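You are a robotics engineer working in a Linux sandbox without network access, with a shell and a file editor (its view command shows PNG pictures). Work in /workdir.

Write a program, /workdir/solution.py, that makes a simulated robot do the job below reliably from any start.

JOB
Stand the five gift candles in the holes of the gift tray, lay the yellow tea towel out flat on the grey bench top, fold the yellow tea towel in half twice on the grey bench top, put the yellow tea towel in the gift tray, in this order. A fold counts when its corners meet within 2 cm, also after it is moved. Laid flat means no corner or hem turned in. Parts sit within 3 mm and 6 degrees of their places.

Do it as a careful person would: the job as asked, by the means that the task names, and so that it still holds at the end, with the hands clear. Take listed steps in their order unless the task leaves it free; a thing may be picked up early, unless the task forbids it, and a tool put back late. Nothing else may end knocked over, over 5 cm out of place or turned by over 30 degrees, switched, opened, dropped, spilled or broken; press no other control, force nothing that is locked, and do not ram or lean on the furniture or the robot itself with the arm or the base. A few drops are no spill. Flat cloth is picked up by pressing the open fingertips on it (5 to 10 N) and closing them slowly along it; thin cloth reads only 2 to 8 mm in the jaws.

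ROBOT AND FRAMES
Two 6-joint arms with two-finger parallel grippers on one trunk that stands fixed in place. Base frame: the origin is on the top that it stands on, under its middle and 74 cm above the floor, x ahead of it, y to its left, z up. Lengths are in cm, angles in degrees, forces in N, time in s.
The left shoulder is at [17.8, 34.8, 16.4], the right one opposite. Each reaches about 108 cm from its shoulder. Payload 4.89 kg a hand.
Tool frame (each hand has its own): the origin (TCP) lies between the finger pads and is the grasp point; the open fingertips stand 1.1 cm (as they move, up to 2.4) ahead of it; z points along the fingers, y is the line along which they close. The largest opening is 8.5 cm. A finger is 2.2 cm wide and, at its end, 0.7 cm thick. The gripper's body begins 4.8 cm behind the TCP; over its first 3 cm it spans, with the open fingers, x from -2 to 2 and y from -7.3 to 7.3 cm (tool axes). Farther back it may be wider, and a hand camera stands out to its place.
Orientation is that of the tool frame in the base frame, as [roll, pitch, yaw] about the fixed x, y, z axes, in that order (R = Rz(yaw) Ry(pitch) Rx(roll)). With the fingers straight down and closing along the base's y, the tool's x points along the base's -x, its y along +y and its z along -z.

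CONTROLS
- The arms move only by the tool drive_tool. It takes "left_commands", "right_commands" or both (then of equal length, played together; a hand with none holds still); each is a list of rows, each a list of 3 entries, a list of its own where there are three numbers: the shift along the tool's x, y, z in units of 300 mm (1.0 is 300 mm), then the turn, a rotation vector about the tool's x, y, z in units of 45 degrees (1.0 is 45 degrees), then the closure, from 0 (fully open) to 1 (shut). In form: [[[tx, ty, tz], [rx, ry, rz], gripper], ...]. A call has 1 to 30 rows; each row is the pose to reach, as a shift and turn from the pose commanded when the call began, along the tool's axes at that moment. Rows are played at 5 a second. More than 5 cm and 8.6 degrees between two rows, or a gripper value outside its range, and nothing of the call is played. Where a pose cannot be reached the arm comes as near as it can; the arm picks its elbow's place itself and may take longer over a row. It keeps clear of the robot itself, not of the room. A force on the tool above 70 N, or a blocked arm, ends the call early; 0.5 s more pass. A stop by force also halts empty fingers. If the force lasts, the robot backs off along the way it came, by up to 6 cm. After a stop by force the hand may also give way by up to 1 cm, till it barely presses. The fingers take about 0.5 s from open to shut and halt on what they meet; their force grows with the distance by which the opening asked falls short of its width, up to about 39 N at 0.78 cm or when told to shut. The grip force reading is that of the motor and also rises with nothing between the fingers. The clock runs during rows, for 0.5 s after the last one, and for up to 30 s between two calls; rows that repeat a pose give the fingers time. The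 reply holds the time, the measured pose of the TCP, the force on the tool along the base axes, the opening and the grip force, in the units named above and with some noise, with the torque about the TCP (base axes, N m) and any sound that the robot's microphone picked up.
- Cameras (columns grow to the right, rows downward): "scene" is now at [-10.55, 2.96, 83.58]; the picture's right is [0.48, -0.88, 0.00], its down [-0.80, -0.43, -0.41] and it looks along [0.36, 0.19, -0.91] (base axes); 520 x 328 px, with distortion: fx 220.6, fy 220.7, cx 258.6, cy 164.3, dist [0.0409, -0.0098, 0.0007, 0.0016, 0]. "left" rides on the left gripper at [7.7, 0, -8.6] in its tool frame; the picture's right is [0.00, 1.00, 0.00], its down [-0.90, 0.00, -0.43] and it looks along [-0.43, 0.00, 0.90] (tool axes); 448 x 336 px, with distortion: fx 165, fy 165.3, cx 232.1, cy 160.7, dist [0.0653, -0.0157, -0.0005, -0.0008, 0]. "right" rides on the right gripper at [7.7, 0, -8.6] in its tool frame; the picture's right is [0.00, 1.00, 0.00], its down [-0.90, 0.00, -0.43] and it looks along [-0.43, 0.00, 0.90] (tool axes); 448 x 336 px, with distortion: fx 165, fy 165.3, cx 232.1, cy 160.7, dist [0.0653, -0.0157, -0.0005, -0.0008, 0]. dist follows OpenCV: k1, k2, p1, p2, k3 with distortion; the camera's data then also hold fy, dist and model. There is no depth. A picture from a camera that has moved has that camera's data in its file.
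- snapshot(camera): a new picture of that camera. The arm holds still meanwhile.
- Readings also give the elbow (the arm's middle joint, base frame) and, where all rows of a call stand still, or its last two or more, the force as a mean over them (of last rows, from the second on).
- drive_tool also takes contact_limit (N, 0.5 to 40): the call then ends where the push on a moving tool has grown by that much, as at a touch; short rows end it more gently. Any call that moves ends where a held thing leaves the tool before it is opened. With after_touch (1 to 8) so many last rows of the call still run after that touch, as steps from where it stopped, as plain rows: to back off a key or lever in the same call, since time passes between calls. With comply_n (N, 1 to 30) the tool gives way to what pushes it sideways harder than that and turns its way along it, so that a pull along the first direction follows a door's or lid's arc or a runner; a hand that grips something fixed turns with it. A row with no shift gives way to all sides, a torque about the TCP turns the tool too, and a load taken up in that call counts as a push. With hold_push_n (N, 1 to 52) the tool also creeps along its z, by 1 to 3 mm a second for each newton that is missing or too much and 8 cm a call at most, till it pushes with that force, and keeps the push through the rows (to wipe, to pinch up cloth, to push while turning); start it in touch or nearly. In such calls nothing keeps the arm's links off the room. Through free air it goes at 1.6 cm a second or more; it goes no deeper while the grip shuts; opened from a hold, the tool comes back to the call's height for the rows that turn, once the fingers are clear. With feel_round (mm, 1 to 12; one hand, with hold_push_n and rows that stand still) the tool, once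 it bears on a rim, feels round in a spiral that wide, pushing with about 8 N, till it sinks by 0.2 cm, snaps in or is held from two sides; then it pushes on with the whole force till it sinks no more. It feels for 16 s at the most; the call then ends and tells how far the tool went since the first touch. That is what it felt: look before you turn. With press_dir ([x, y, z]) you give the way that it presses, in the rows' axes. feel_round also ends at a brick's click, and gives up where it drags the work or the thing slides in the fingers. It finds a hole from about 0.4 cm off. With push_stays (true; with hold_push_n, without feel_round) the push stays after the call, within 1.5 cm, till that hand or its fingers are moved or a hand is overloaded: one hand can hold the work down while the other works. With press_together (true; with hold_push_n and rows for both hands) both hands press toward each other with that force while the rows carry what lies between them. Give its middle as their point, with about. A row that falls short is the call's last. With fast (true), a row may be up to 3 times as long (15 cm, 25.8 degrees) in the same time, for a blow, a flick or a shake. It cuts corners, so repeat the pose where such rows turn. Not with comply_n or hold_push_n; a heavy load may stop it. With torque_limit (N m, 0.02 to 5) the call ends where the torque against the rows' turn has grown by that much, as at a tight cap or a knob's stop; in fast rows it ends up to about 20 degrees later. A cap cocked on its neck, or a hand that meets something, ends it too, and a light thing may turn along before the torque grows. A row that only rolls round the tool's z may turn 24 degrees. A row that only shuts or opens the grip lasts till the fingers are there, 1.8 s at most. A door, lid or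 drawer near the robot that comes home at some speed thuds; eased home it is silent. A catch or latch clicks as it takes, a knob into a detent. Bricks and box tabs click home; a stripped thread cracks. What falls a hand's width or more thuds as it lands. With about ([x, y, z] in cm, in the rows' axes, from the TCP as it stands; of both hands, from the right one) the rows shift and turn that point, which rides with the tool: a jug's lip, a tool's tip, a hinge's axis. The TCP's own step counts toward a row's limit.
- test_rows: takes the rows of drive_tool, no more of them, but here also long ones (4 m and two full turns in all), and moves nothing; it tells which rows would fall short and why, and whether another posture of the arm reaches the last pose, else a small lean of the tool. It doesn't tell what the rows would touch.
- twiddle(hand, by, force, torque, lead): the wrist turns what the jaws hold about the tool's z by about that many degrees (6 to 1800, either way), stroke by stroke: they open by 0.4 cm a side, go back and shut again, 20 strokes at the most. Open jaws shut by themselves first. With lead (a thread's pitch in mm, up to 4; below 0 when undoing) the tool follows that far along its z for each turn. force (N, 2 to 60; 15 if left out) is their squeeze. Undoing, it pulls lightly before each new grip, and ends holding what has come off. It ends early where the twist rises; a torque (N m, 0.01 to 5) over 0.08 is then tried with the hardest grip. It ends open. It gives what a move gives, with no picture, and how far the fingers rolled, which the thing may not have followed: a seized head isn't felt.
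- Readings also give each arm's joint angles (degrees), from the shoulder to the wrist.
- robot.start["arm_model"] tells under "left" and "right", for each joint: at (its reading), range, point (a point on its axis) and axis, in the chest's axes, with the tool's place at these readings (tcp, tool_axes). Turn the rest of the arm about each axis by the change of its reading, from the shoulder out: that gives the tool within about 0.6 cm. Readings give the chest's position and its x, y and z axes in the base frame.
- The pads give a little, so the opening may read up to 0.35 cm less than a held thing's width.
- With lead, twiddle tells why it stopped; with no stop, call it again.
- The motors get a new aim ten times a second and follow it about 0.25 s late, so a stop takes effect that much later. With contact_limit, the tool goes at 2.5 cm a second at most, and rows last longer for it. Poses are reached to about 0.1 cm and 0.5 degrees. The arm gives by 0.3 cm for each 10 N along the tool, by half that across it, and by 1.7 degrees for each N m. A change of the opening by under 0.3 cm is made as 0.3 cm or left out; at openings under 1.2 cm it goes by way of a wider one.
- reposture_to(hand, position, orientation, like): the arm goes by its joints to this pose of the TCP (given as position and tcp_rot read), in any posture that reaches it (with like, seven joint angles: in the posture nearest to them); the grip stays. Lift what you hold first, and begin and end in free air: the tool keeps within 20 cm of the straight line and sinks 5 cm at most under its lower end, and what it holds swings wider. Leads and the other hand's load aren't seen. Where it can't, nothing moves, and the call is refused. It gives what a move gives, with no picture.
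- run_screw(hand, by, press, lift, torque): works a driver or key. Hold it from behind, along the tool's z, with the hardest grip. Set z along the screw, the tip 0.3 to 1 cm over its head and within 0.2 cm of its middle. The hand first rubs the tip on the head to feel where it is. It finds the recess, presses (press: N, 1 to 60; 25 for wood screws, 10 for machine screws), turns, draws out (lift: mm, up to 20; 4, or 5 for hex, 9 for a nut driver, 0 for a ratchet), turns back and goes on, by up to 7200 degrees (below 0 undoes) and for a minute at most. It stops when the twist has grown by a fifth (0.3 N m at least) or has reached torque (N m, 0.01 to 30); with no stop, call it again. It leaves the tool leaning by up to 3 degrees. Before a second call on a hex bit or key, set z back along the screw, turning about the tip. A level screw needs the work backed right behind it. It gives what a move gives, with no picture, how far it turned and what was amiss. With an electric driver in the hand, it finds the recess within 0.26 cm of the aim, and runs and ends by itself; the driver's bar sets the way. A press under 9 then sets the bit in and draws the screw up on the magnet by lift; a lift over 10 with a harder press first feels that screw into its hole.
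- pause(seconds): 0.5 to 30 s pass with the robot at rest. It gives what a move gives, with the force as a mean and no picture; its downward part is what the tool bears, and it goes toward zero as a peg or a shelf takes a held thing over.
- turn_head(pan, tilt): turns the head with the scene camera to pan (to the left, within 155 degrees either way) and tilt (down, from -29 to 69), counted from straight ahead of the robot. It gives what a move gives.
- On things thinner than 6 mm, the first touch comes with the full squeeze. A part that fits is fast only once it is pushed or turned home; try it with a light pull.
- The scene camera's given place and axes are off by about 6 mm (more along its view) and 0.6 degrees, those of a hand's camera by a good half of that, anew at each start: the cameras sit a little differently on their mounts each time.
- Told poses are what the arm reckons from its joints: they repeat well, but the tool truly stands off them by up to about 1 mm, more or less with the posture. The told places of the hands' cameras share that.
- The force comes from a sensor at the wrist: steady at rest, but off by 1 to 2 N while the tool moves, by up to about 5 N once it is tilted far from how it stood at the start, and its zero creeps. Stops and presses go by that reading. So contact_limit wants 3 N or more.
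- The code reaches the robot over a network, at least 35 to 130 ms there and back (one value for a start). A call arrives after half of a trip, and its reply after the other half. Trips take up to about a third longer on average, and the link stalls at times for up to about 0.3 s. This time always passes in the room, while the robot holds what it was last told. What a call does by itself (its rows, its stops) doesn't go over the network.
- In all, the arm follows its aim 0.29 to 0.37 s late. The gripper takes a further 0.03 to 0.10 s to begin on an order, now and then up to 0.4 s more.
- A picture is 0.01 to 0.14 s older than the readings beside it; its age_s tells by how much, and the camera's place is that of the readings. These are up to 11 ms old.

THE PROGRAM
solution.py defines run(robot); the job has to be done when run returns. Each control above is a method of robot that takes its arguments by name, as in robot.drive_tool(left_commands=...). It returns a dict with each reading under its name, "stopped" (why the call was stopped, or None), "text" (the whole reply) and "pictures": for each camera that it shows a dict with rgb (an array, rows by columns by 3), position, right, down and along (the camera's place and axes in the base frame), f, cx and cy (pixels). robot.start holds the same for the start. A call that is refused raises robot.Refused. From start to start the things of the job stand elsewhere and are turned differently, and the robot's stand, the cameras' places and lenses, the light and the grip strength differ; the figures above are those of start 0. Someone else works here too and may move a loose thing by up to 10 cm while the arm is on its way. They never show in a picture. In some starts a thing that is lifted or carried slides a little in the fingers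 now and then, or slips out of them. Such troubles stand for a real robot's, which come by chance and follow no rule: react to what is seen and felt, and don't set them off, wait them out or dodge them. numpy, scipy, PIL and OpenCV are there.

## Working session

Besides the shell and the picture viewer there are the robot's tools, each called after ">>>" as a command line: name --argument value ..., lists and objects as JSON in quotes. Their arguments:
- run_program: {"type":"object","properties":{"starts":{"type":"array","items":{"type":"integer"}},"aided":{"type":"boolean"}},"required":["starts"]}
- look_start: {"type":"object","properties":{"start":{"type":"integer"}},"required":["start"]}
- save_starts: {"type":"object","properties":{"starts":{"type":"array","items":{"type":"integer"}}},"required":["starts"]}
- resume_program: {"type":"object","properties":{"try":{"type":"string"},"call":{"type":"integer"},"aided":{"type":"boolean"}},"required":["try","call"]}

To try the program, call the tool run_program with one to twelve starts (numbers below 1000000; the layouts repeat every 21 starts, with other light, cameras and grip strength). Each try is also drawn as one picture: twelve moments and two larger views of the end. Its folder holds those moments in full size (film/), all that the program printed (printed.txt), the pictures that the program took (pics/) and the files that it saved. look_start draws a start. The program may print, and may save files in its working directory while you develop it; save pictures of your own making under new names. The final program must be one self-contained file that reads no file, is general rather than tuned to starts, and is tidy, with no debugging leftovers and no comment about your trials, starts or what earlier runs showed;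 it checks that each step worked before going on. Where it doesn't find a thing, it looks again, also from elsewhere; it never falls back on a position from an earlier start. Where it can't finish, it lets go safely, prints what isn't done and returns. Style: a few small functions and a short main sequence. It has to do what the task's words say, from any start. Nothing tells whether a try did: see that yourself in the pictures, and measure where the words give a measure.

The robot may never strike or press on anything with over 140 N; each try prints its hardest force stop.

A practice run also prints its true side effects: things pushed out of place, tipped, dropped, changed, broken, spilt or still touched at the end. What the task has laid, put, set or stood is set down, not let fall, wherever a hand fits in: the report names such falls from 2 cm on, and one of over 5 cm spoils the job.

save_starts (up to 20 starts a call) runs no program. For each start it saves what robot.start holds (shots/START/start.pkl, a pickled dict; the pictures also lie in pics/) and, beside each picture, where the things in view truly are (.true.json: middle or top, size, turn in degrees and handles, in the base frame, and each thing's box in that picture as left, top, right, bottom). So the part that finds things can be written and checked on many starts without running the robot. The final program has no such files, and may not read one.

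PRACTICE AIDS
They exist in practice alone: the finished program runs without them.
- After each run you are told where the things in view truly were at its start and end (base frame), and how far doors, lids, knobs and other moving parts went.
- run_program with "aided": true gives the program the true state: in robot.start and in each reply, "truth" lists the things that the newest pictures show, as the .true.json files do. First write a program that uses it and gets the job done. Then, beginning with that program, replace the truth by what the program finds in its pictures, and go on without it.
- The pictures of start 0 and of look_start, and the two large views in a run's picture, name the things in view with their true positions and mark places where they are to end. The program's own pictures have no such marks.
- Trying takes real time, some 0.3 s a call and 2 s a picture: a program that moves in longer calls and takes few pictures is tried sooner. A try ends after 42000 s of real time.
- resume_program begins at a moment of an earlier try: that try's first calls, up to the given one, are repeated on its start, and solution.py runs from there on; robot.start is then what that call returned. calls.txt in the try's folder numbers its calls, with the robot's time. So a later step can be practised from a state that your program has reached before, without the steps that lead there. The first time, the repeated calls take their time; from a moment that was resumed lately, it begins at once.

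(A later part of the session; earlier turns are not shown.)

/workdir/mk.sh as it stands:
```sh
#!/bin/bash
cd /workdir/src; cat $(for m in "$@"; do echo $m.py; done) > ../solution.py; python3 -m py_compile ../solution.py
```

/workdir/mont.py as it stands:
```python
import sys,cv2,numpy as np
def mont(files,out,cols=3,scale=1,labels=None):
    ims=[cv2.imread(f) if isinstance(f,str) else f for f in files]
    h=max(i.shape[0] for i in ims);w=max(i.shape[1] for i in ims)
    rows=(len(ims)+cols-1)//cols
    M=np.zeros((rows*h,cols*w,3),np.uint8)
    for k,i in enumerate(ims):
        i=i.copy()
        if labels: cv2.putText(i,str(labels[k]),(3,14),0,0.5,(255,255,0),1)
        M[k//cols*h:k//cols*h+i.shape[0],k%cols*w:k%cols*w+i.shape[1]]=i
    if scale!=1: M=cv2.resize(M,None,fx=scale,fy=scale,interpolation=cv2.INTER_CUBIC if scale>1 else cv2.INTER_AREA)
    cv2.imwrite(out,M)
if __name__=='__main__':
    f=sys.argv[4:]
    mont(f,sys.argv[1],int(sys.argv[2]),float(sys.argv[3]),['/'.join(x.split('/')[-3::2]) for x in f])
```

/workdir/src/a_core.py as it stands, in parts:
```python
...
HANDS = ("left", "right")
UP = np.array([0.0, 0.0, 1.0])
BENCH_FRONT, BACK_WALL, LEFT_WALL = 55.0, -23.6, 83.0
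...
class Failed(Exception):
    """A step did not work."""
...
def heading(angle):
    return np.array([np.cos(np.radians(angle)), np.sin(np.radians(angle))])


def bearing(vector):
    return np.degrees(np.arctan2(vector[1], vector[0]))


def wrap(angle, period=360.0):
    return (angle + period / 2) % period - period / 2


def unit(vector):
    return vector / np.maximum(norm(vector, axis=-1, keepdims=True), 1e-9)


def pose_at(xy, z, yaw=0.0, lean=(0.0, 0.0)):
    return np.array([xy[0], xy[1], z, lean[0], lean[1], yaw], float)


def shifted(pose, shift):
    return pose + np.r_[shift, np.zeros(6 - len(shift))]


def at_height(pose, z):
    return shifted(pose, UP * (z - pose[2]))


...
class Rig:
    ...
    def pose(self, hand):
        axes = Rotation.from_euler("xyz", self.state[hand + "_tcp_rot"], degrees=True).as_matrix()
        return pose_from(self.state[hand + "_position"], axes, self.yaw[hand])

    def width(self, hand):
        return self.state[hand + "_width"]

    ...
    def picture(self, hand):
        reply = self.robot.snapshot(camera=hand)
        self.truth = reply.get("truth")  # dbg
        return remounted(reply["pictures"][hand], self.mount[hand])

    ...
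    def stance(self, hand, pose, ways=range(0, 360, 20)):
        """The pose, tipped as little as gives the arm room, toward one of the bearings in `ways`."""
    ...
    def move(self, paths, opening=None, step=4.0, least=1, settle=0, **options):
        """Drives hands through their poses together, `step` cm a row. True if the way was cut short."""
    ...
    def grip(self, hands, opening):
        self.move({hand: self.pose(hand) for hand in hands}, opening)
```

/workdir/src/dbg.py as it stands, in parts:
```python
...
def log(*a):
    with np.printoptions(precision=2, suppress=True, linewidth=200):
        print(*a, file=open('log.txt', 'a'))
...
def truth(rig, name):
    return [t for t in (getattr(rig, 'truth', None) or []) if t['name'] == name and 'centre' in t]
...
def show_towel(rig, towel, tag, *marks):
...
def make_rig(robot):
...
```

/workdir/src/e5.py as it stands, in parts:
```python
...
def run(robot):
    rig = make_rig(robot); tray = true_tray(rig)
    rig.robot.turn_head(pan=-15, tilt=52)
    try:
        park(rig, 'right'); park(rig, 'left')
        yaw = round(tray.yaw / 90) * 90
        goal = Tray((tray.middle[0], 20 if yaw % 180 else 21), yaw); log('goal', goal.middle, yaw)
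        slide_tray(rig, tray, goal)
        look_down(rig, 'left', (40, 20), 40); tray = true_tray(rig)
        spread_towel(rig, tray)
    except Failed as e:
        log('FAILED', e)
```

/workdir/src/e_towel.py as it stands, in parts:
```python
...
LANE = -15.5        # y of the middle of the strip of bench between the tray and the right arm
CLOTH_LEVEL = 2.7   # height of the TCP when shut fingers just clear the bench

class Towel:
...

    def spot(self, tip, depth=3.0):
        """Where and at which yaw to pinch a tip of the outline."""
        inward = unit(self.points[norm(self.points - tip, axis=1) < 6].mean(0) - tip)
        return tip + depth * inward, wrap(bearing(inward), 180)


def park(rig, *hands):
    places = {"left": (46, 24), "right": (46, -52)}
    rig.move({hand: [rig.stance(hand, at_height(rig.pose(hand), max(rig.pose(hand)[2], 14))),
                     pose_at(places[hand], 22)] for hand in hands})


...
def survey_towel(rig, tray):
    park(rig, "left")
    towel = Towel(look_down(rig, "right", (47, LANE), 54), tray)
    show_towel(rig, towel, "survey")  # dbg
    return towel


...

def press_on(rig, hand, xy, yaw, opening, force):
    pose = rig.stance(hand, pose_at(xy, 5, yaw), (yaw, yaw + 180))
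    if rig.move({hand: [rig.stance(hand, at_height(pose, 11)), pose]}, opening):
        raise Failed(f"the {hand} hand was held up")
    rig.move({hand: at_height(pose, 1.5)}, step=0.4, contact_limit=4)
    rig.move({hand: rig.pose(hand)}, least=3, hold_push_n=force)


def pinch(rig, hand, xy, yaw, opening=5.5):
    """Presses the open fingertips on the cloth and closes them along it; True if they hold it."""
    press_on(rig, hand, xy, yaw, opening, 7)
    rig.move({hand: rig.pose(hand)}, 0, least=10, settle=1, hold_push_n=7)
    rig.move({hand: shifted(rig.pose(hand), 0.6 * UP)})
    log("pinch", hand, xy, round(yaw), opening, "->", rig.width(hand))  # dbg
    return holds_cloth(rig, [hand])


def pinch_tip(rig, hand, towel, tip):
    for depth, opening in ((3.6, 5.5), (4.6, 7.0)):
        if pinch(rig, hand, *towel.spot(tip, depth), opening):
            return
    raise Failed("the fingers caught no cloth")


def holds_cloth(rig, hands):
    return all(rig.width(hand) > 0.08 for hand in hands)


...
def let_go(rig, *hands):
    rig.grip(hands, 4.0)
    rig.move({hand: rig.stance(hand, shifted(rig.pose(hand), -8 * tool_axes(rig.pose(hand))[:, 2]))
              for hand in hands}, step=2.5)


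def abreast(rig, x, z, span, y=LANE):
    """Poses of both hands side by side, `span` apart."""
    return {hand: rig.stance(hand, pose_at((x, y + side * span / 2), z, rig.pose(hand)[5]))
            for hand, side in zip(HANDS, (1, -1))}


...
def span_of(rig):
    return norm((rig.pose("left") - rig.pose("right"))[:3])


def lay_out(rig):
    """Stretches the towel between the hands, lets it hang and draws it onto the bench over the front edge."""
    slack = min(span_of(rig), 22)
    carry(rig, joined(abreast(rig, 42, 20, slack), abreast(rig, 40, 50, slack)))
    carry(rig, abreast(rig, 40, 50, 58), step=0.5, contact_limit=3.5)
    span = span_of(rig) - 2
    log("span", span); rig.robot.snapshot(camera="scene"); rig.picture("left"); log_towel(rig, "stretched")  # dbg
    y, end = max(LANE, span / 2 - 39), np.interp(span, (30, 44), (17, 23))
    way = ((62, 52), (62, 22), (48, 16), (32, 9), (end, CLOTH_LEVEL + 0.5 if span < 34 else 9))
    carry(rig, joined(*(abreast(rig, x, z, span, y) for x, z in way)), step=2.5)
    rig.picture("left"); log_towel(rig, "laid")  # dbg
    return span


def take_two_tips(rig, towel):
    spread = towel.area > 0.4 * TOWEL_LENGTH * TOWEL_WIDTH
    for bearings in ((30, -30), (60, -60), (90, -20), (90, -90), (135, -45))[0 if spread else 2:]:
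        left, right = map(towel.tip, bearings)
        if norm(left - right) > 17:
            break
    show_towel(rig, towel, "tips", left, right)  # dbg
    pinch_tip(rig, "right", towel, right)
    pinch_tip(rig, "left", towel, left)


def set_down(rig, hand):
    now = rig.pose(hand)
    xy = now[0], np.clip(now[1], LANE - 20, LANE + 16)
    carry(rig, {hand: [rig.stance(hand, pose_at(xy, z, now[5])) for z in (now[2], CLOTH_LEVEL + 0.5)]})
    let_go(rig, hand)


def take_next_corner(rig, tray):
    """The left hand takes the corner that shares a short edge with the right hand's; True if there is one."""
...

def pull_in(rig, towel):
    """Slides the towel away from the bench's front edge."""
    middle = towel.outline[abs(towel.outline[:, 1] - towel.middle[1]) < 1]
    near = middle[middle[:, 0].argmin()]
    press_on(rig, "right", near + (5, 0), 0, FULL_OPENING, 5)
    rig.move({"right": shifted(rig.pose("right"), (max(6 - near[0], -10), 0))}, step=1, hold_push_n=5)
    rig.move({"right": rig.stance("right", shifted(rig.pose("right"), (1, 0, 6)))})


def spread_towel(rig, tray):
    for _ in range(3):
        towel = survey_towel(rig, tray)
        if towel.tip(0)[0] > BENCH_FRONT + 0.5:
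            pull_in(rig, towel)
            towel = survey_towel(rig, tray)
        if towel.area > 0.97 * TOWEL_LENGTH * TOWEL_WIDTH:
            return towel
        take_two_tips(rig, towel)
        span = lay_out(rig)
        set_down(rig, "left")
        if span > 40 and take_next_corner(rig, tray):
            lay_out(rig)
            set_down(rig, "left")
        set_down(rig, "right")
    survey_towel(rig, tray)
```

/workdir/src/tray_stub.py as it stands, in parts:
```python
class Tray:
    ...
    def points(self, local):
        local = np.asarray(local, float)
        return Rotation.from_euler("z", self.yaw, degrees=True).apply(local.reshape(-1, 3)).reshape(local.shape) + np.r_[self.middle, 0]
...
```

View /workdir/v/a.png

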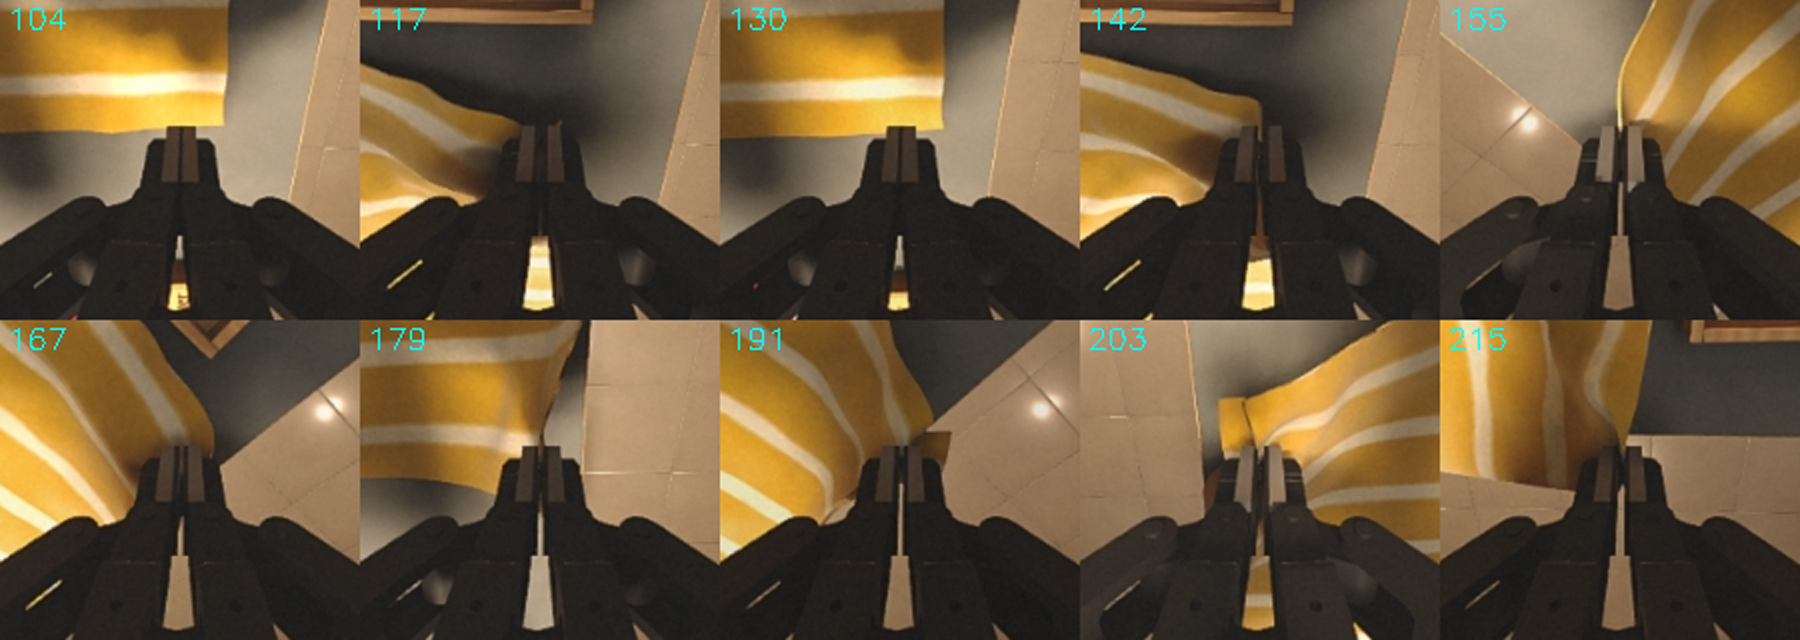

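```bash
cd /workdir && python3 - <<'E'
s=open('src/e_towel.py').read()
a=s.index("    def spot(self"); b=s.index("def park(")
s=s[:a]+'''    def inward(self, tip):
        return unit(self.points[norm(self.points - tip, axis=1) < 6].mean(0) - tip)


'''+s[b:]
s=s.replace("least=10, settle=1, hold_push_n=7","least=6, settle=1, hold_push_n=7")
a=s.index("def pinch_tip"); b=s.index("def holds_cloth")
s=s[:a]+'''def pinch_edge(rig, hand, place, inward):
    """Pinches the towel's edge, with one finger on it and the other beside it."""
    for depth, opening in ((3.0, 5.0), (4.0, 8.0)):
        if pinch(rig, hand, place + (depth - opening / 2) * inward, wrap(bearing(inward) + 90 + OUTWARD[hand] * 45, 180) - OUTWARD[hand] * 45, opening):
            return
    raise Failed("the fingers caught no cloth")


def pinch_tip(rig, hand, towel, tip):
    inward = towel.inward(tip)
    if V['dir'] == 0 and towel.area > 650:
        turn = 45 * np.sign(inward[1])
        tip, inward = tip + 0.9 * heading(bearing(inward) - turn), heading(bearing(inward) + turn)
    pinch_edge(rig, hand, tip, inward)


'''+s[b:]
s=s.replace("CLOTH_LEVEL = 2.7 ","OUTWARD = {'left': 1, 'right': -1}\nV = {}\nCLOTH_LEVEL = 2.7 ")
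s=s.replace("slack = min(span_of(rig), 22)","slack = span_of(rig) - 1").replace("span = span_of(rig) - 2","span = span_of(rig) - 1")
s=s.replace("abreast(rig, 40, 50, slack)","abreast(rig, 40, 53, slack)").replace("abreast(rig, 40, 50, 58)","abreast(rig, 40, 53, 58)").replace("(62, 52)","(62, 53)")
s=s.replace("np.interp(span, (30, 44), (17, 23))","np.interp(span, (34, 44), (21, 24))").replace("CLOTH_LEVEL + 0.5 if span < 34 else 9","CLOTH_LEVEL + 0.5 if span < 36 else 9")
a=s.index("def spread_towel")
s=s[:a]+'''def release(rig):
    mode = V['rel'].pop(0); log('release', mode)
    def go(dx, z): return {h: rig.stance(h, at_height(shifted(rig.pose(h), (dx,)), z)) for h in HANDS}
    if mode == 'A':
        rig.grip(HANDS, 6)
    elif mode == 'B':
        rig.move(go(-0.5, 2.85), 1.5, least=3); rig.move(go(-3.5, 2.85), step=0.7)
    elif mode == 'C':
        rig.move(go(-2.5, 3.0), 5, least=5); rig.move(go(-2.5, 3.0), step=0.7)
    rig.move(go(0, 11))


def spread_towel(rig, tray):
    for _ in range(3):
        towel = survey_towel(rig, tray)
        if towel.tip(0)[0] > BENCH_FRONT + 0.5:
            pull_in(rig, towel)
            towel = survey_towel(rig, tray)
        take_two_tips(rig, towel)
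        span = lay_out(rig)
        if span < 36:
            release(rig); continue
        set_down(rig, "left")
        if span > 40 and take_next_corner(rig, tray):
            lay_out(rig)
            release(rig); continue
        set_down(rig, "right")
    survey_towel(rig, tray)
'''
s=s.replace("max(6 - near[0], -10)","max(6.5 - near[0], -13)").replace('''    show_towel(rig, towel, "tips", left, right)  # dbg\n''','').replace("norm(left - right) > 17","norm(left - right) > 13")
open('src/e_towel.py','w').write(s)
s=open('src/e5.py').read()
s=s.replace("    rig.robot.turn_head","    k = {99: 0, 108: 1, 10: 2, 89: 3, -86: 4, 101: 5}[round(tray.yaw)]\n    V.update(dir=(0, 45)[k % 2], rel=list('ABCABCABCABC'[k // 2:])); log(V)\n    rig.robot.turn_head")
open('src/e5.py','w').write(s)
E
./mk.sh a_core dbg b_vision tray_stub e_towel e5
```

```text
(no output)
```

>>> run_program --starts '[0,4,11,20,1,17]' --aided true

```text
start 0: the program ran to its end; ended at 205 s after 88 calls; force stops 0; side effects: gs towel is still touched; picture: runs/012_start0/film.png
truly, at the start (base frame, cm): gift tray middle [33.3, 18.9, 1.5], turned 99.0 degrees; gift candle middle [47.7, 43.4, 3.5], turned -168.0 degrees; gift candle middle [39.5, 46.7, 3.5], turned 89.0 degrees; gift candle middle [18.2, 48.7, 3.5], turned 90.0 degrees; gift candle middle [29.9, 45.8, 3.5], turned -149.0 degrees; gift candle middle [20.6, 40.1, 2.6], turned 84.0 degrees; yellow tea towel middle [34.6, -14.5, 1.9], its own corners [[24.3, -20.6, 0.1], [30.4, -13.4, 0.1], [32.1, -1.0, 4.6], [46.0, -18.6, 0.1]], 22% lying open; grey bench top top [15.7, -10.4, 0.0], turned -90.0 degrees; gift tray top [33.8, 16.0, 0.5], turned 99.0 degrees; green t-shirt middle [15.7, 69.3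, 3.6], its own corners (two of the hem, then the upper outer ends) [[23.6, 69.0, 0.3], [16.1, 67.1, 0.2], [13.8, 79.3, 0.1], [21.6, 62.2, 0.3]], the middle of its top edge [6.3, 74.6, 0.2], 18% lying open; candle board middle [32.7, 46.9, 0.5], turned 89.0 degrees; tealight pack middle [49.2, -46.8, 1.0], turned 93.0 degrees; birthday candle pack middle [41.4, -46.8, 0.9], turned 93.0 degrees; matchbox middle [33.8, -46.8, 0.8], turned 93.0 degrees
truly, at the end (base frame, cm): gift tray middle [33.5, 20.4, 1.5], turned 93.0 degrees; gift candle middle [47.7, 43.4, 3.5], turned -168.0 degrees; gift candle middle [39.5, 46.7, 3.5], turned 89.0 degrees; gift candle middle [18.2, 48.7, 3.5], turned 90.0 degrees; gift candle middle [29.9, 45.8, 3.5], turned -149.0 degrees; gift candle middle [20.6, 40.1, 2.6], turned 84.0 degrees; yellow tea towel middle [40.3, 3.0, 25.9], its own corners [[42.8, 5.2, 0.1], [35.3, 5.7, 7.5], [40.6, -3.5, 51.3], [38.8, -6.7, 26.9]], 10% lying open; grey bench top top [15.7, -10.4, 0.0], turned -90.0 degrees; gift tray top [33.6, 17.5, 0.5], turned 93.0 degrees
truly, parts that move: green mailer right inner wall turns from 90 (shut) to 0 (open) degrees: 0 at the start, 0 to 0 on the way, 0 at the end; green mailer right wall top turns from 90 (shut) to 0 (open) degrees: 0 at the start, 0 to 0 on the way, 0 at the end; green mailer right front ear turns from 90 (shut) to 0 (open) degrees: -0 at the start, -0 to -0 on the way, -0 at the end; green mailer right outer wall turns from 90 (shut) to 0 (open) degrees: -0 at the start, -0 to -0 on the way, -0 at the end; green mailer right lid wing turns from 90 (shut) to 0 (open) degrees: 0 at the start, 0 to 0 on the way, 0 at the end; green mailer right back ear turns from 90 (shut) to 0 (open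) degrees: 0 at the start, 0 to 0 on the way, 0 at the end

start 4: the program ran to its end; ended at 122 s after 54 calls; force stops 0; side effects: gs towel is still touched; picture: runs/012_start4/film.png
truly, at the start (base frame, cm): gift tray middle [29.8, 16.3, 1.5], turned 108.0 degrees; gift candle middle [51.3, 45.2, 3.5], turned 55.0 degrees; gift candle middle [42.9, 42.2, 3.5], turned -175.0 degrees; gift candle middle [36.4, 41.1, 3.5], turned -144.0 degrees; gift candle middle [29.9, 46.4, 3.5], turned 134.0 degrees; gift candle middle [22.0, 44.2, 3.5], turned 89.0 degrees; yellow tea towel middle [30.9, -11.1, 2.0], its own corners [[19.2, -15.7, 0.1], [25.7, -9.3, 0.1], [27.1, -4.6, 0.1], [49.3, -16.7, 0.1]], 25% lying open; grey bench top top [15.7, -10.4, 0.0], turned -90.0 degrees; gift tray top [30.7, 13.6, 0.5], turned 108.0 degrees; tealight pack middle [49.2, -46.8, 1.0], turned 93.0 degrees; birthday candle pack middle [41.4, -46.8, 0.9], turned 93.0 degrees; matchbox middle [33.8, -46.8, 0.8], turned 93.0 degrees; candle board middle [35.6, 43.9, 0.5], turned 89.0 degrees
truly, at the end (base frame, cm): gift tray middle [29.7, 19.4, 1.5], turned 92.0 degrees; yellow tea towel middle [31.7, -13.9, 0.6], its own corners [[55.4, -31.7, 0.1], [50.8, -1.2, 6.5], [8.7, 3.4, 0.1], [12.0, -28.8, 0.3]], 90% lying open; grey bench top top [15.7, -10.4, 0.0], turned -90.0 degrees; gift tray top [29.7, 16.6, 0.5], turned 92.0 degrees; tealight pack middle [49.2, -46.8, 1.0], turned 93.0 degrees; birthday candle pack middle [41.4, -46.8, 0.9], turned 93.0 degrees; matchbox middle [33.8, -46.8, 0.8], turned 93.0 degrees
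truly, parts that move: green mailer right inner wall turns from 90 (shut) to 0 (open) degrees: 0 at the start, 0 to 0 on the way, 0 at the end; green mailer right wall top turns from 90 (shut) to 0 (open) degrees: 0 at the start, 0 to 0 on the way, 0 at the end; green mailer right front ear turns from 90 (shut) to 0 (open) degrees: -0 at the start, -0 to -0 on the way, -0 at the end; green mailer right outer wall turns from 90 (shut) to 0 (open) degrees: -0 at the start, -0 to -0 on the way, -0 at the end; green mailer right lid wing turns from 90 (shut) to 0 (open) degrees: 0 at the start, 0 to 0 on the way, 0 at the end; green mailer right back ear turns from 90 (shut) to 0 (open) degrees: 0 at the start, 0 to 0 on the way, 0 at the end

start 11: the program ran to its end; ended at 136 s after 59 calls; force stops 0; side effects: gs towel is still touched; picture: runs/012_start11/film.png
truly, at the start (base frame, cm): gift tray middle [35.2, 17.5, 1.5], turned 10.0 degrees; gift candle middle [48.9, 43.3, 3.5], turned 82.0 degrees; gift candle middle [42.2, 44.2, 3.5], turned 82.0 degrees; gift candle middle [35.4, 45.2, 3.5], turned 82.0 degrees; gift candle middle [28.7, 46.2, 3.5], turned 82.0 degrees; gift candle middle [20.3, 48.5, 3.5], turned -130.0 degrees; yellow tea towel middle [39.7, -8.3, 2.2], its own corners [[28.4, -13.7, 0.1], [34.9, -6.3, 0.1], [38.4, -4.2, 3.4], [53.6, -9.2, 0.1]], 20% lying open; grey bench top top [15.7, -10.4, 0.0], turned -90.0 degrees; gift tray top [32.3, 17.0, 0.5], turned 10.0 degrees; green t-shirt middle [15.7, 69.3, 3.6], its own corners (two of the hem, then the upper outer ends) [[23.6, 69.0, 0.3], [16.1, 67.1, 0.2], [13.8, 79.3, 0.1], [21.6, 62.2, 0.3]], the middle of its top edge [6.3, 74.6, 0.2], 18% lying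 open; candle board middle [35.4, 45.2, 0.5], turned 82.0 degrees; tealight pack middle [49.2, -46.8, 1.0], turned 93.0 degrees; birthday candle pack middle [41.4, -46.8, 0.9], turned 93.0 degrees
truly, at the end (base frame, cm): gift tray middle [35.1, 19.0, 1.5], turned -1.0 degrees; gift candle middle [35.4, 45.2, 3.5], turned 82.0 degrees; gift candle middle [28.7, 46.2, 3.5], turned 82.0 degrees; gift candle middle [20.3, 48.5, 3.5], turned -130.0 degrees; yellow tea towel middle [36.7, -18.5, 0.3], its own corners [[54.7, -25.6, 1.1], [56.5, -13.1, -7.4], [17.6, -9.5, 0.1], [24.0, -18.7, 0.2]], 58% lying open; grey bench top top [15.7, -10.4, 0.0], turned -90.0 degrees; gift tray top [32.2, 19.1, 0.5], turned -1.0 degrees; tealight pack middle [49.2, -46.8, 1.0], turned 93.0 degrees; birthday candle pack middle [41.4, -46.8, 0.9], turned 93.0 degrees; green mailer right outer wall middle [39.5, -65.7, 0.2], turned to -0.0 degrees (shut 90.0, open 0.0); green mailer right back ear middle [30.5, -66.7, 0.2], turned to 0.0 degrees (shut 90.0, open 0.0)
truly, parts that move: green mailer right inner wall turns from 90 (shut) to 0 (open) degrees: 0 at the start, 0 to 0 on the way, 0 at the end; green mailer right wall top turns from 90 (shut) to 0 (open) degrees: 0 at the start, 0 to 0 on the way, 0 at the end; green mailer right outer wall turns from 90 (shut) to 0 (open) degrees: -0 at the start, -0 to -0 on the way, -0 at the end; green mailer right front ear turns from 90 (shut) to 0 (open) degrees: -0 at the start, -0 to -0 on the way, -0 at the end; green mailer right lid wing turns from 90 (shut) to 0 (open) degrees: 0 at the start, 0 to 0 on the way, 0 at the end; green mailer right back ear turns from 90 (shut) to 0 (open) degrees: 0 at the start, 0 to 0 on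 the way, 0 at the end

start 20: the program ran to its end; ended at 143 s after 64 calls; force stops 0; side effects: gs towel is still touched; picture: runs/012_start20/film.png
truly, at the start (base frame, cm): gift tray middle [33.9, 19.5, 1.5], turned 89.0 degrees; gift candle middle [49.5, 41.2, 3.5], turned -18.0 degrees; gift candle middle [43.3, 43.6, 3.5], turned 87.0 degrees; gift candle middle [35.3, 42.5, 3.5], turned 65.0 degrees; gift candle middle [29.7, 44.3, 3.5], turned 87.0 degrees; gift candle middle [22.4, 47.4, 3.5], turned 67.0 degrees; yellow tea towel middle [36.1, -8.5, 2.0], its own corners [[25.9, -15.3, 0.1], [31.3, -8.0, 0.1], [31.0, -2.6, 0.1], [52.8, -13.3, 0.1]], 24% lying open; grey bench top top [15.7, -10.4, 0.0], turned -90.0 degrees; gift tray top [33.8, 16.6, 0.5], turned 89.0 degrees; green t-shirt middle [15.7, 69.3, 3.6], its own corners (two of the hem, then the upper outer ends) [[23.6, 69.0, 0.3], [16.1, 67.1, 0.2], [13.8, 79.3, 0.1], [21.6, 62.2, 0.3]], the middle of its top edge [6.3, 74.6, 0.2], 18% lying open; candle board middle [36.5, 44.0, 0.5], turned 87.0 degrees
truly, at the end (base frame, cm): gift tray middle [38.3, 9.3, 1.5], turned 107.0 degrees; gift candle middle [49.5, 41.2, 3.5], turned -18.0 degrees; gift candle middle [43.3, 43.6, 3.5], turned 87.0 degrees; gift candle middle [35.3, 42.5, 3.5], turned 65.0 degrees; gift candle middle [29.7, 44.3, 3.5], turned 87.0 degrees; yellow tea towel middle [31.4, -15.5, 0.7], its own corners [[53.2, -31.2, 0.7], [54.9, -0.5, 3.5], [9.2, -1.1, 0.3], [8.1, -29.6, 1.9]], 88% lying open; grey bench top top [15.7, -10.4, 0.0], turned -90.0 degrees; gift tray top [39.2, 6.6, 0.5], turned 107.0 degrees; tealight pack middle [49.2, -46.8, 1.0], turned 93.0 degrees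; birthday candle pack middle [41.4, -46.8, 0.9], turned 93.0 degrees; candle board middle [36.5, 44.0, 0.5], turned 87.0 degrees; green mailer right outer wall middle [39.5, -65.7, 0.2], turned to -0.0 degrees (shut 90.0, open 0.0); green mailer right back ear middle [30.5, -66.7, 0.2], turned to 0.0 degrees (shut 90.0, open 0.0)
truly, parts that move: green mailer right back ear turns from 90 (shut) to 0 (open) degrees: 0 at the start, 0 to 0 on the way, 0 at the end; green mailer right lid wing turns from 90 (shut) to 0 (open) degrees: 0 at the start, 0 to 0 on the way, 0 at the end; green mailer right inner wall turns from 90 (shut) to 0 (open) degrees: 0 at the start, 0 to 0 on the way, 0 at the end; green mailer right wall top turns from 90 (shut) to 0 (open) degrees: 0 at the start, 0 to 0 on the way, 0 at the end; green mailer right outer wall turns from 90 (shut) to 0 (open) degrees: -0 at the start, -0 to -0 on the way, -0 at the end; green mailer right front ear turns from 90 (shut) to 0 (open) degrees: -0 at the start, -0 to -0 on the way, -0 at the end

start 1: the program ran to its end; ended at 77 s after 34 calls; force stops 0; side effects: gs towel is still touched; picture: runs/012_start1/film.png
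truly, at the start (base frame, cm): gift tray middle [35.3, 21.2, 1.5], turned -86.0 degrees; gift candle middle [49.9, 48.5, 3.5], turned 97.0 degrees; gift candle middle [43.1, 47.7, 3.5], turned 97.0 degrees; gift candle middle [36.4, 46.8, 3.5], turned 97.0 degrees; gift candle middle [29.6, 46.0, 3.5], turned 97.0 degrees; gift candle middle [23.9, 46.5, 3.5], turned 119.0 degrees; yellow tea towel middle [39.0, -8.9, 2.1], its own corners [[28.8, -15.9, 0.1], [33.8, -7.3, 0.1], [34.6, -0.3, 0.9], [53.5, -11.9, 0.1]], 24% lying open; grey bench top top [15.7, -10.4, 0.0], turned -90.0 degrees; gift tray top [35.1, 24.1, 0.5], turned -86.0 degrees; green t-shirt middle [15.7, 69.3, 3.6], its own corners (two of the hem, then the upper outer ends) [[23.6, 69.0, 0.3], [16.1, 67.1, 0.2], [13.8, 79.3, 0.1], [21.6, 62.2, 0.3]], the middle of its top edge [6.3, 74.6, 0.2], 18% lying open; candle board middle [36.4, 46.8, 0.5], turned 97.0 degrees
truly, at the end (base frame, cm): gift tray middle [102.3, -96.9, -72.5], turned 141.0 degrees; gift candle middle [49.9, 48.5, 3.5], turned 97.0 degrees; gift candle middle [43.1, 47.7, 3.5], turned 97.0 degrees; gift candle middle [36.4, 46.8, 3.5], turned 97.0 degrees; gift candle middle [29.6, 46.0, 3.5], turned 97.0 degrees; gift candle middle [23.9, 46.5, 3.5], turned 119.0 degrees; yellow tea towel middle [43.8, -25.4, -1.1], its own corners [[59.0, -33.8, -5.8], [57.8, -20.4, -17.3], [45.3, -24.1, 0.1], [23.4, -27.0, 1.6]], 47% lying open; grey bench top top [15.7, -10.4, 0.0], turned -90.0 degrees; gift tray top [104.5, -98.8, -73.5], turned 141.0 degrees; matchbox middle [33.8, -46.8, 0.8], turned 93.0 degrees; birthday candle pack middle [41.4, -46.8, 0.9], turned 93.0 degrees; tealight pack middle [49.2, -46.8, 1.0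], turned 93.0 degrees; green mailer right inner wall middle [39.5, -58.6, 0.2], turned to 0.0 degrees (shut 90.0, open 0.0); green mailer right wall top middle [39.5, -62.1, 0.2], turned to 0.0 degrees (shut 90.0, open 0.0); green mailer right lid wing middle [21.3, -67.7, 0.2], turned to 0.0 degrees (shut 90.0, open 0.0); green mailer right back ear middle [30.5, -66.7, 0.2], turned to 0.0 degrees (shut 90.0, open 0.0)
truly, parts that move: green mailer right inner wall turns from 90 (shut) to 0 (open) degrees: 0 at the start, 0 to 0 on the way, 0 at the end; green mailer right wall top turns from 90 (shut) to 0 (open) degrees: 0 at the start, 0 to 0 on the way, 0 at the end; green mailer right outer wall turns from 90 (shut) to 0 (open) degrees: -0 at the start, -0 to -0 on the way, -0 at the end; green mailer right front ear turns from 90 (shut) to 0 (open) degrees: -0 at the start, -0 to -0 on the way, -0 at the end; green mailer right lid wing turns from 90 (shut) to 0 (open) degrees: 0 at the start, 0 to 0 on the way, 0 at the end; green mailer right back ear turns from 90 (shut) to 0 (open) degrees: 0 at the start, 0 to 0 on the way, 0 at the end

start 17: the program ran to its end; ended at 52 s after 28 calls; force stops 0; side effects: gs towel is still touched; picture: runs/012_start17/film.png
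truly, at the start (base frame, cm): gift tray middle [30.2, 19.7, 1.5], turned 101.0 degrees; gift candle middle [48.8, 44.6, 3.5], turned 90.0 degrees; gift candle middle [42.0, 44.5, 3.5], turned 90.0 degrees; gift candle middle [35.8, 52.6, 1.9], turned -178.0 degrees; gift candle middle [27.7, 43.7, 3.5], turned 142.0 degrees; gift candle middle [21.6, 44.4, 3.5], turned 90.0 degrees; yellow tea towel middle [32.2, -14.5, 2.0], its own corners [[21.5, -19.4, 0.1], [27.7, -12.0, 0.1], [30.4, 1.8, 0.1], [48.7, -18.0, 0.1]], 24% lying open; grey bench top top [15.7, -10.4, 0.0], turned -90.0 degrees; gift tray top [30.8, 16.8, 0.5], turned 101.0 degrees; tealight pack middle [49.2, -46.8, 1.0], turned 93.0 degrees; green t-shirt middle [15.7, 69.3, 3.6], its own corners (two of the hem, then the upper outer ends) [[23.6, 69.0, 0.3], [16.1, 67.1, 0.2], [13.8, 79.3, 0.1], [21.6, 62.2, 0.3]], the middle of its top edge [6.3, 74.6, 0.2], 18% lying open; birthday candle pack middle [41.4, -46.8, 0.9], turned 93.0 degrees; candle board middle [35.2, 44.5, 0.5], turned 90.0 degrees; matchbox middle [33.8, -46.8, 0.8], turned 93.0 degrees
truly, at the end (base frame, cm): gift tray middle [31.0, 15.9, 1.5], turned 93.0 degrees; gift candle middle [48.8, 44.6, 3.5], turned 90.0 degrees; gift candle middle [42.0, 44.5, 3.5], turned 90.0 degrees; gift candle middle [35.8, 52.6, 1.9], turned -178.0 degrees; gift candle middle [27.7, 43.7, 3.5], turned 142.0 degrees; gift candle middle [21.6, 44.4, 3.5], turned 90.0 degrees; yellow tea towel middle [32.6, -14.7, 1.9], its own corners [[21.5, -19.4, 0.1], [27.7, -12.0, 0.1], [33.1, 0.9, 0.1], [49.3, -18.4, 0.1]], 24% lying open; grey bench top top [15.7, -10.4, 0.0], turned -90.0 degrees; gift tray top [31.1, 13.0, 0.5], turned 93.0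 degrees; tealight pack middle [49.2, -46.8, 1.0], turned 93.0 degrees; birthday candle pack middle [41.4, -46.8, 0.9], turned 93.0 degrees; matchbox middle [33.8, -46.8, 0.8], turned 93.0 degrees; candle board middle [35.2, 44.5, 0.5], turned 90.0 degrees
truly, parts that move: green mailer right inner wall turns from 90 (shut) to 0 (open) degrees: 0 at the start, 0 to 0 on the way, 0 at the end; green mailer right wall top turns from 90 (shut) to 0 (open) degrees: 0 at the start, 0 to 0 on the way, 0 at the end; green mailer right front ear turns from 90 (shut) to 0 (open) degrees: -0 at the start, -0 to -0 on the way, -0 at the end; green mailer right outer wall turns from 90 (shut) to 0 (open) degrees: -0 at the start, -0 to -0 on the way, -0 at the end
```

```bash
cd /workdir; for s in 0 4 11 20 1 17; do echo == $s; grep -v "^   \. \|^   ! \|^tray\|^goal\|^torque\|^# tips\|^# survey call 13\|area\|^# laid" runs/012_start$s/log.txt | cut -c1-150; done; python3 - <<'E'
import glob
from mont import mont
f=[x for s in (0,4,11,20) for x in sorted(glob.glob(f'runs/012_start{s}/d0*.png'))[1:]]+[f'runs/012_start{s}/d000_survey.png' for s in (1,17,20)]
mont(f,'v/a.png',7,0.75,[x[14:-11] for x in f])
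E
```

```text
== 0
{'dir': 0, 'rel': ['A', 'B', 'C', 'A', 'B', 'C', 'A', 'B', 'C', 'A', 'B', 'C']}
pinch right [ 44.75 -17.99] 65 5.0 -> 0.24
pinch left [33.42  0.15] 26 5.0 -> 0.24
span 26.27121192759867
# stretched call 27 t 53.5 real 153 [[30.8, -31.2, 12.5], [39.8, -10.1, 4.3], [40.0, -1.9, 52.2], [40.7, -27.9, 51.9]] 0.09 53.4
release A
# survey call 35 t 72.5 real 216 [[57.0, -41.7, -3.4], [54.5, -11.3, -10.0], [19.7, -4.7, 2.0], [22.8, -30.4, 0.3]] 0.69 2.9
   !! margin right -1.7 [ 11.57 -20.15   1.36   0.    -0.     0.3 ]
   !! right hand out of reach, approached as far as the arm can: row 5 (row 5: the arm would meet the robot's body; short by 0.4 cm and 0.0 degrees)
# survey call 43 t 87.3 real 246 [[56.8, -41.6, 0.1], [58.5, -8.6, -6.1], [17.4, -4.3, 1.4], [18.5, -30.4, 0.2]] 0.76 2.6
pinch right [ 55.75 -40.01] 100 5.0 -> 0.0
pinch right [ 56.24 -39.91] 100 8.0 -> 0.48
pinch left [ 55.88 -10.69] -92 5.0 -> 0.32
span 30.82056881955444
# stretched call 62 t 138.8 real 379 [[40.2, -31.8, 45.6], [41.8, 2.1, 42.2], [39.6, 2.5, 14.2], [37.6, -22.1, 11.0]] 0.07 52.0
release B
# survey call 71 t 161.5 real 445 [[21.4, -30.8, 0.1], [24.5, 3.5, 0.3], [50.4, 2.4, 0.3], [55.5, -22.3, 0.1]] 0.71 2.6
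pinch right [ 53.91 -21.23] 103 5.0 -> 0.84
pinch left [50.4   3.79] -72 5.0 -> 0.0
pinch left [50.87  3.94] -72 8.0 -> 0.56
   !! stopped in row 5 (right hand): the held thing left the tool; the commanded pose is now the measured one
FAILED the towel slipped out
== 4
{'dir': 45, 'rel': ['A', 'B', 'C', 'A', 'B', 'C', 'A', 'B', 'C', 'A', 'B', 'C']}
pinch right [ 48.56 -16.56] 61 5.0 -> 0.19
pinch left [28.99 -0.26] 23 5.0 -> 0.36
span 25.340155656335824
# stretched call 27 t 57.4 real 153 [[37.5, -24.9, 4.5], [42.1, 7.1, 10.4], [37.9, -4.9, 52.0], [40.2, -28.4, 50.6]] 0.09 52.5
release A
# survey call 35 t 76.5 real 214 [[56.2, -31.0, -9.0], [56.6, 3.0, -7.9], [17.0, -3.1, 0.7], [21.8, -28.9, 0.3]] 0.72 3.3
# survey call 43 t 93.9 real 248 [[52.6, -32.9, 0.1], [54.8, 1.0, 0.1], [6.7, -0.5, 0.1], [9.3, -28.8, 0.3]] 0.93 3.2
pinch right [ 51.85 -32.44] 44 5.0 -> 0.17
pinch left [54.02 -0.13] -49 5.0 -> 0.24
   !! stopped in row 3 (right hand): the held thing left the tool; the commanded pose is now the measured one
FAILED the towel slipped out
== 11
{'dir': 0, 'rel': ['B', 'C', 'A', 'B', 'C', 'A', 'B', 'C', 'A', 'B', 'C']}
pinch right [53.13 -8.82] 69 5.0 -> 0.24
pinch left [42.93  2.7 ] -8 5.0 -> 0.15
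span 18.261103291348604
# stretched call 27 t 53.5 real 139 [[43.4, -26.6, 9.3], [39.3, -15.6, 3.5], [32.6, -6.5, 49.0], [42.4, -21.9, 46.0]] 0.09 52.3
release B
# survey call 36 t 75.7 real 207 [[57.5, -23.8, -0.3], [56.3, -8.9, -4.8], [15.1, -13.4, 0.1], [21.8, -21.0, 0.2]] 0.62 3.2
   !! right hand out of reach, approached as far as the arm can: row 6 (row 6: the arm would meet the robot's body; short by 0.4 cm and 0.0 degrees)
# survey call 44 t 92.0 real 248 [[52.8, -24.3, 0.3], [56.7, -9.1, 0.1], [10.1, -13.4, 0.1], [17.0, -21.1, 0.2]] 0.65 2.4
pinch right [ 52.02 -30.84] 83 5.0 -> 0.53
pinch left [ 55.78 -10.22] -98 5.0 -> 0.0
   !! stopped in row 6 (left hand): the held thing left the tool; the commanded pose is now the measured one
pinch left [ 56.27 -10.29] -98 8.0 -> 0.0
FAILED the fingers caught no cloth
== 20
{'dir': 45, 'rel': ['B', 'C', 'A', 'B', 'C', 'A', 'B', 'C', 'A', 'B', 'C']}
   !! margin left -0.7 [29.09 75.85 25.51  1.16 -6.57  0.  ]
pinch right [ 51.8 -12.5] 53 5.0 -> 0.24
pinch left [33.55  2.52] 17 5.0 -> 0.0
pinch left [33.4  3. ] 17 8.0 -> 0.91
span 24.080578143256584
# stretched call 32 t 72.1 real 236 [[35.7, -25.8, 5.1], [43.1, 5.4, 10.4], [37.9, -5.4, 49.9], [39.9, -28.0, 50.5]] 0.08 52.7
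release B
# survey call 41 t 93.8 real 301 [[57.5, -30.2, -5.4], [58.5, 1.7, 3.1], [13.9, -3.9, 0.5], [13.9, -28.9, 1.9]] 0.8 3.6
# survey call 49 t 109.9 real 326 [[54.3, -32.4, 0.2], [54.1, 0.1, 3.5], [8.8, -0.4, 0.6], [6.4, -28.4, 1.9]] 0.88 3.8
pinch right [ 53.24 -31.05] 45 5.0 -> 0.17
   !! stopped in row 1 (left hand): the held thing left the tool; the commanded pose is now the measured one
pinch left [51.24 19.9 ] 5 5.0 -> 0.0
   !! stopped in row 3 (left hand): the held thing left the tool; the commanded pose is now the measured one
pinch left [51.2 20.4] 5 8.0 -> 0.0
FAILED the fingers caught no cloth
== 1
{'dir': 0, 'rel': ['C', 'A', 'B', 'C', 'A', 'B', 'C', 'A', 'B', 'C']}
   !! margin left -0.4 [28.87 75.51 30.18  1.16 -6.57  0.  ]
pinch right [53.93 -9.64] 71 5.0 -> 0.19
pinch left [42.38  2.9 ] -3 5.0 -> 0.0
pinch left [42.4  3.4] -3 8.0 -> 1.92
span 19.190143634952182
# stretched call 32 t 66.9 real 199 [[35.7, -33.7, 5.7], [40.1, -13.9, 0.1], [33.9, -9.0, 30.3], [40.2, -27.8, 46.9]] 0.1 51.7
   !! heard: thud, thud, thud
FAILED the towel slipped out
== 17
{'dir': 45, 'rel': ['C', 'A', 'B', 'C', 'A', 'B', 'C', 'A', 'B', 'C']}
pinch right [ 47.63 -17.46] 48 5.0 -> 1.16
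pinch left [30.94  0.72] 16 5.0 -> 0.0
pinch left [30.8  1.2] 16 8.0 -> 0.0
FAILED the fingers caught no cloth
```

View /workdir/v/a.png

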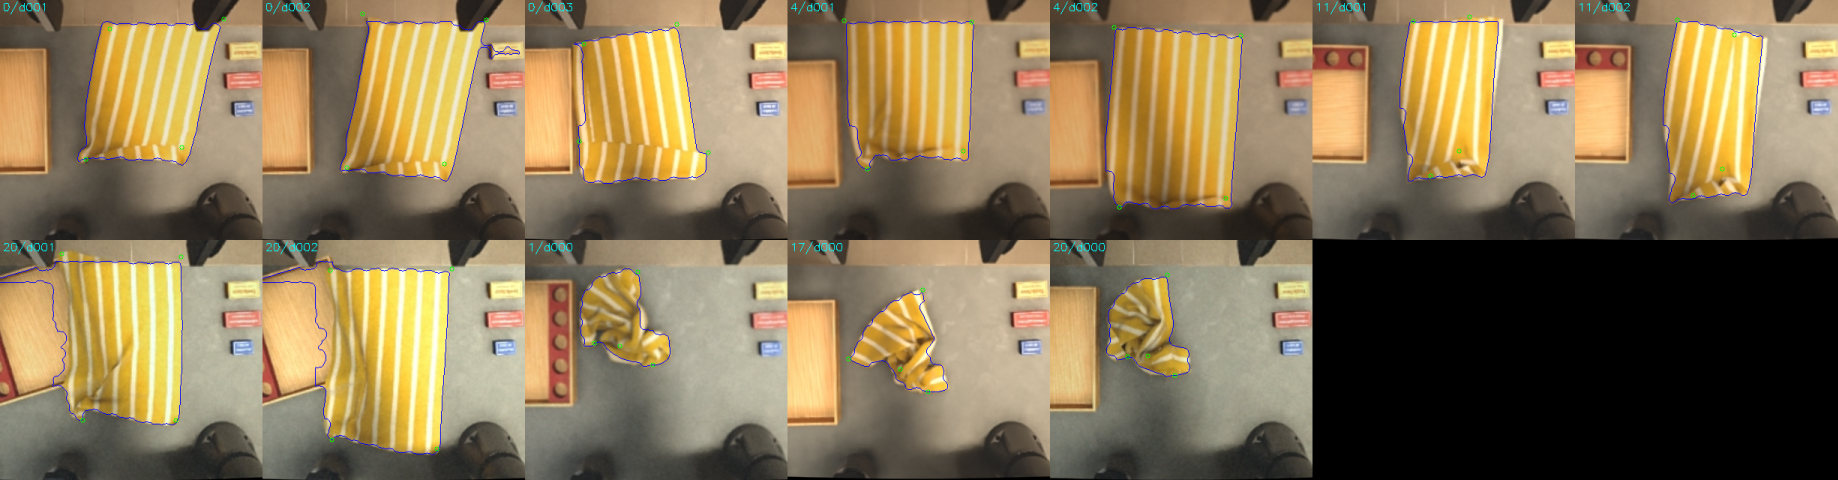

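```bash
cd /workdir && python3 - <<'E'
s=open('src/e_towel.py').read()
a=s.index("def press_on"); b=s.index("def holds_cloth")
s=s[:a]+'''def press_on(rig, hand, pose, opening, force):
    """Sets the open fingertips down on the bench."""
    if rig.move({hand: [rig.stance(hand, at_height(pose, 11)), at_height(pose, 4)]}, opening):
        raise Failed(f"the {hand} hand was held up")
    rig.move({hand: at_height(pose, 0.8)}, step=0.4, contact_limit=4)
    rig.move({hand: rig.pose(hand)}, least=2, hold_push_n=force)


def pinch_edge(rig, hand, place, inward, lean=0.0, depth=3.6, gap=1.0):
    """Holds the cloth down with one finger and scoops its edge up with the other; True if they hold it."""
    yaw = wrap(bearing(inward) + 90 + OUTWARD[hand] * 45, 180) - OUTWARD[hand] * 45
    pose = pose_at(place + (depth - gap) / 2 * inward, 4, yaw, lean * heading(yaw))
    press_on(rig, hand, rig.stance(hand, pose, (yaw, yaw + 180)), depth + gap, 7)
    rig.move({hand: shifted(rig.pose(hand), (depth + gap) / 2 * inward)}, 0, least=14, settle=2, hold_push_n=7)
    rig.move({hand: shifted(rig.pose(hand), 0.6 * UP)})
    log("pinch", hand, place, round(yaw), depth, "->", rig.width(hand))  # dbg
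    return holds_cloth(rig, [hand])


'''+s[b:]
a=s.index("def pull_in"); b=s.index("def release")
s=s[:a]+'''def pull_in(rig, towel, most=20):
    """Slides the towel away from the bench's front edge."""
    middle = towel.outline[abs(towel.outline[:, 1] - towel.middle[1]) < 1]
    near = middle[middle[:, 0].argmin()]
    way = np.array([max(5 - towel.tip(180)[0], -most), 0])
    end = rig.stance("right", pose_at(near + (6, 0) + way, 2), [0])
    press_on(rig, "right", shifted(end, -way), 7, 5)
    rig.move({"right": shifted(rig.pose("right"), way)}, step=1, hold_push_n=5)
    rig.move({"right": rig.stance("right", shifted(rig.pose("right"), (1, 0, 6)))})


'''+s[b:]
open('src/e_towel.py','w').write(s)
E
cat > src/x2.py <<'E'
def corners_now(rig, hand):
    rig.picture(hand); return np.array(truth(rig, 'yellow tea towel')[0]['own_corners'])
def run(robot):
    rig = make_rig(robot); tray = Tray((29.7, 19.4), 92)
    for mode in ('hem', 'side', 'diag', 'hem', 'side'):
      try:
        C = corners_now(rig, 'right'); log('=====', mode)
        far = np.argsort(-C[:, 0])[:2]; far = far[np.argsort(-C[far, 1])]
        for k, hand in enumerate(HANDS):
            c = C[far[k], :2]; side = unit((C[far[1 - k]] - C[far[k]])[:2]); back = np.array([side[1], -side[0]]); back *= -np.sign(back[0])
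            if mode == 'hem': pinch_edge(rig, hand, c + 1.3 * side, back)
            if mode == 'side': pinch_edge(rig, hand, c + 0.5 * back, side, 45)
            if mode == 'diag': pinch_edge(rig, hand, c, unit(side + back), 0, 4.3)
        lay_out(rig)
        def go(dx, dy, z): return {h: rig.stance(h, at_height(shifted(rig.pose(h), (dx, dy * OUTWARD[h])), z)) for h in HANDS}
        if mode == 'side':
            rig.move(go(0, 1.5, 2.95), 3.6, least=4); rig.move(go(-1.5, 2.5, 2.85), step=0.7)
        else:
            rig.move(go(-0.75, 0, 2.85), 1.5, least=3); rig.move(go(-3.5, 0, 2.85), step=0.7)
        rig.move(go(0, 0, 11))
      except Failed as e:
        log('FAILED', e); let_go(rig, *HANDS)
      towel = survey_towel(rig, tray)
      pull_in(rig, towel)
      survey_towel(rig, tray)
E
./mk.sh a_core dbg b_vision tray_stub e_towel x2
```

```text
(no output)
```

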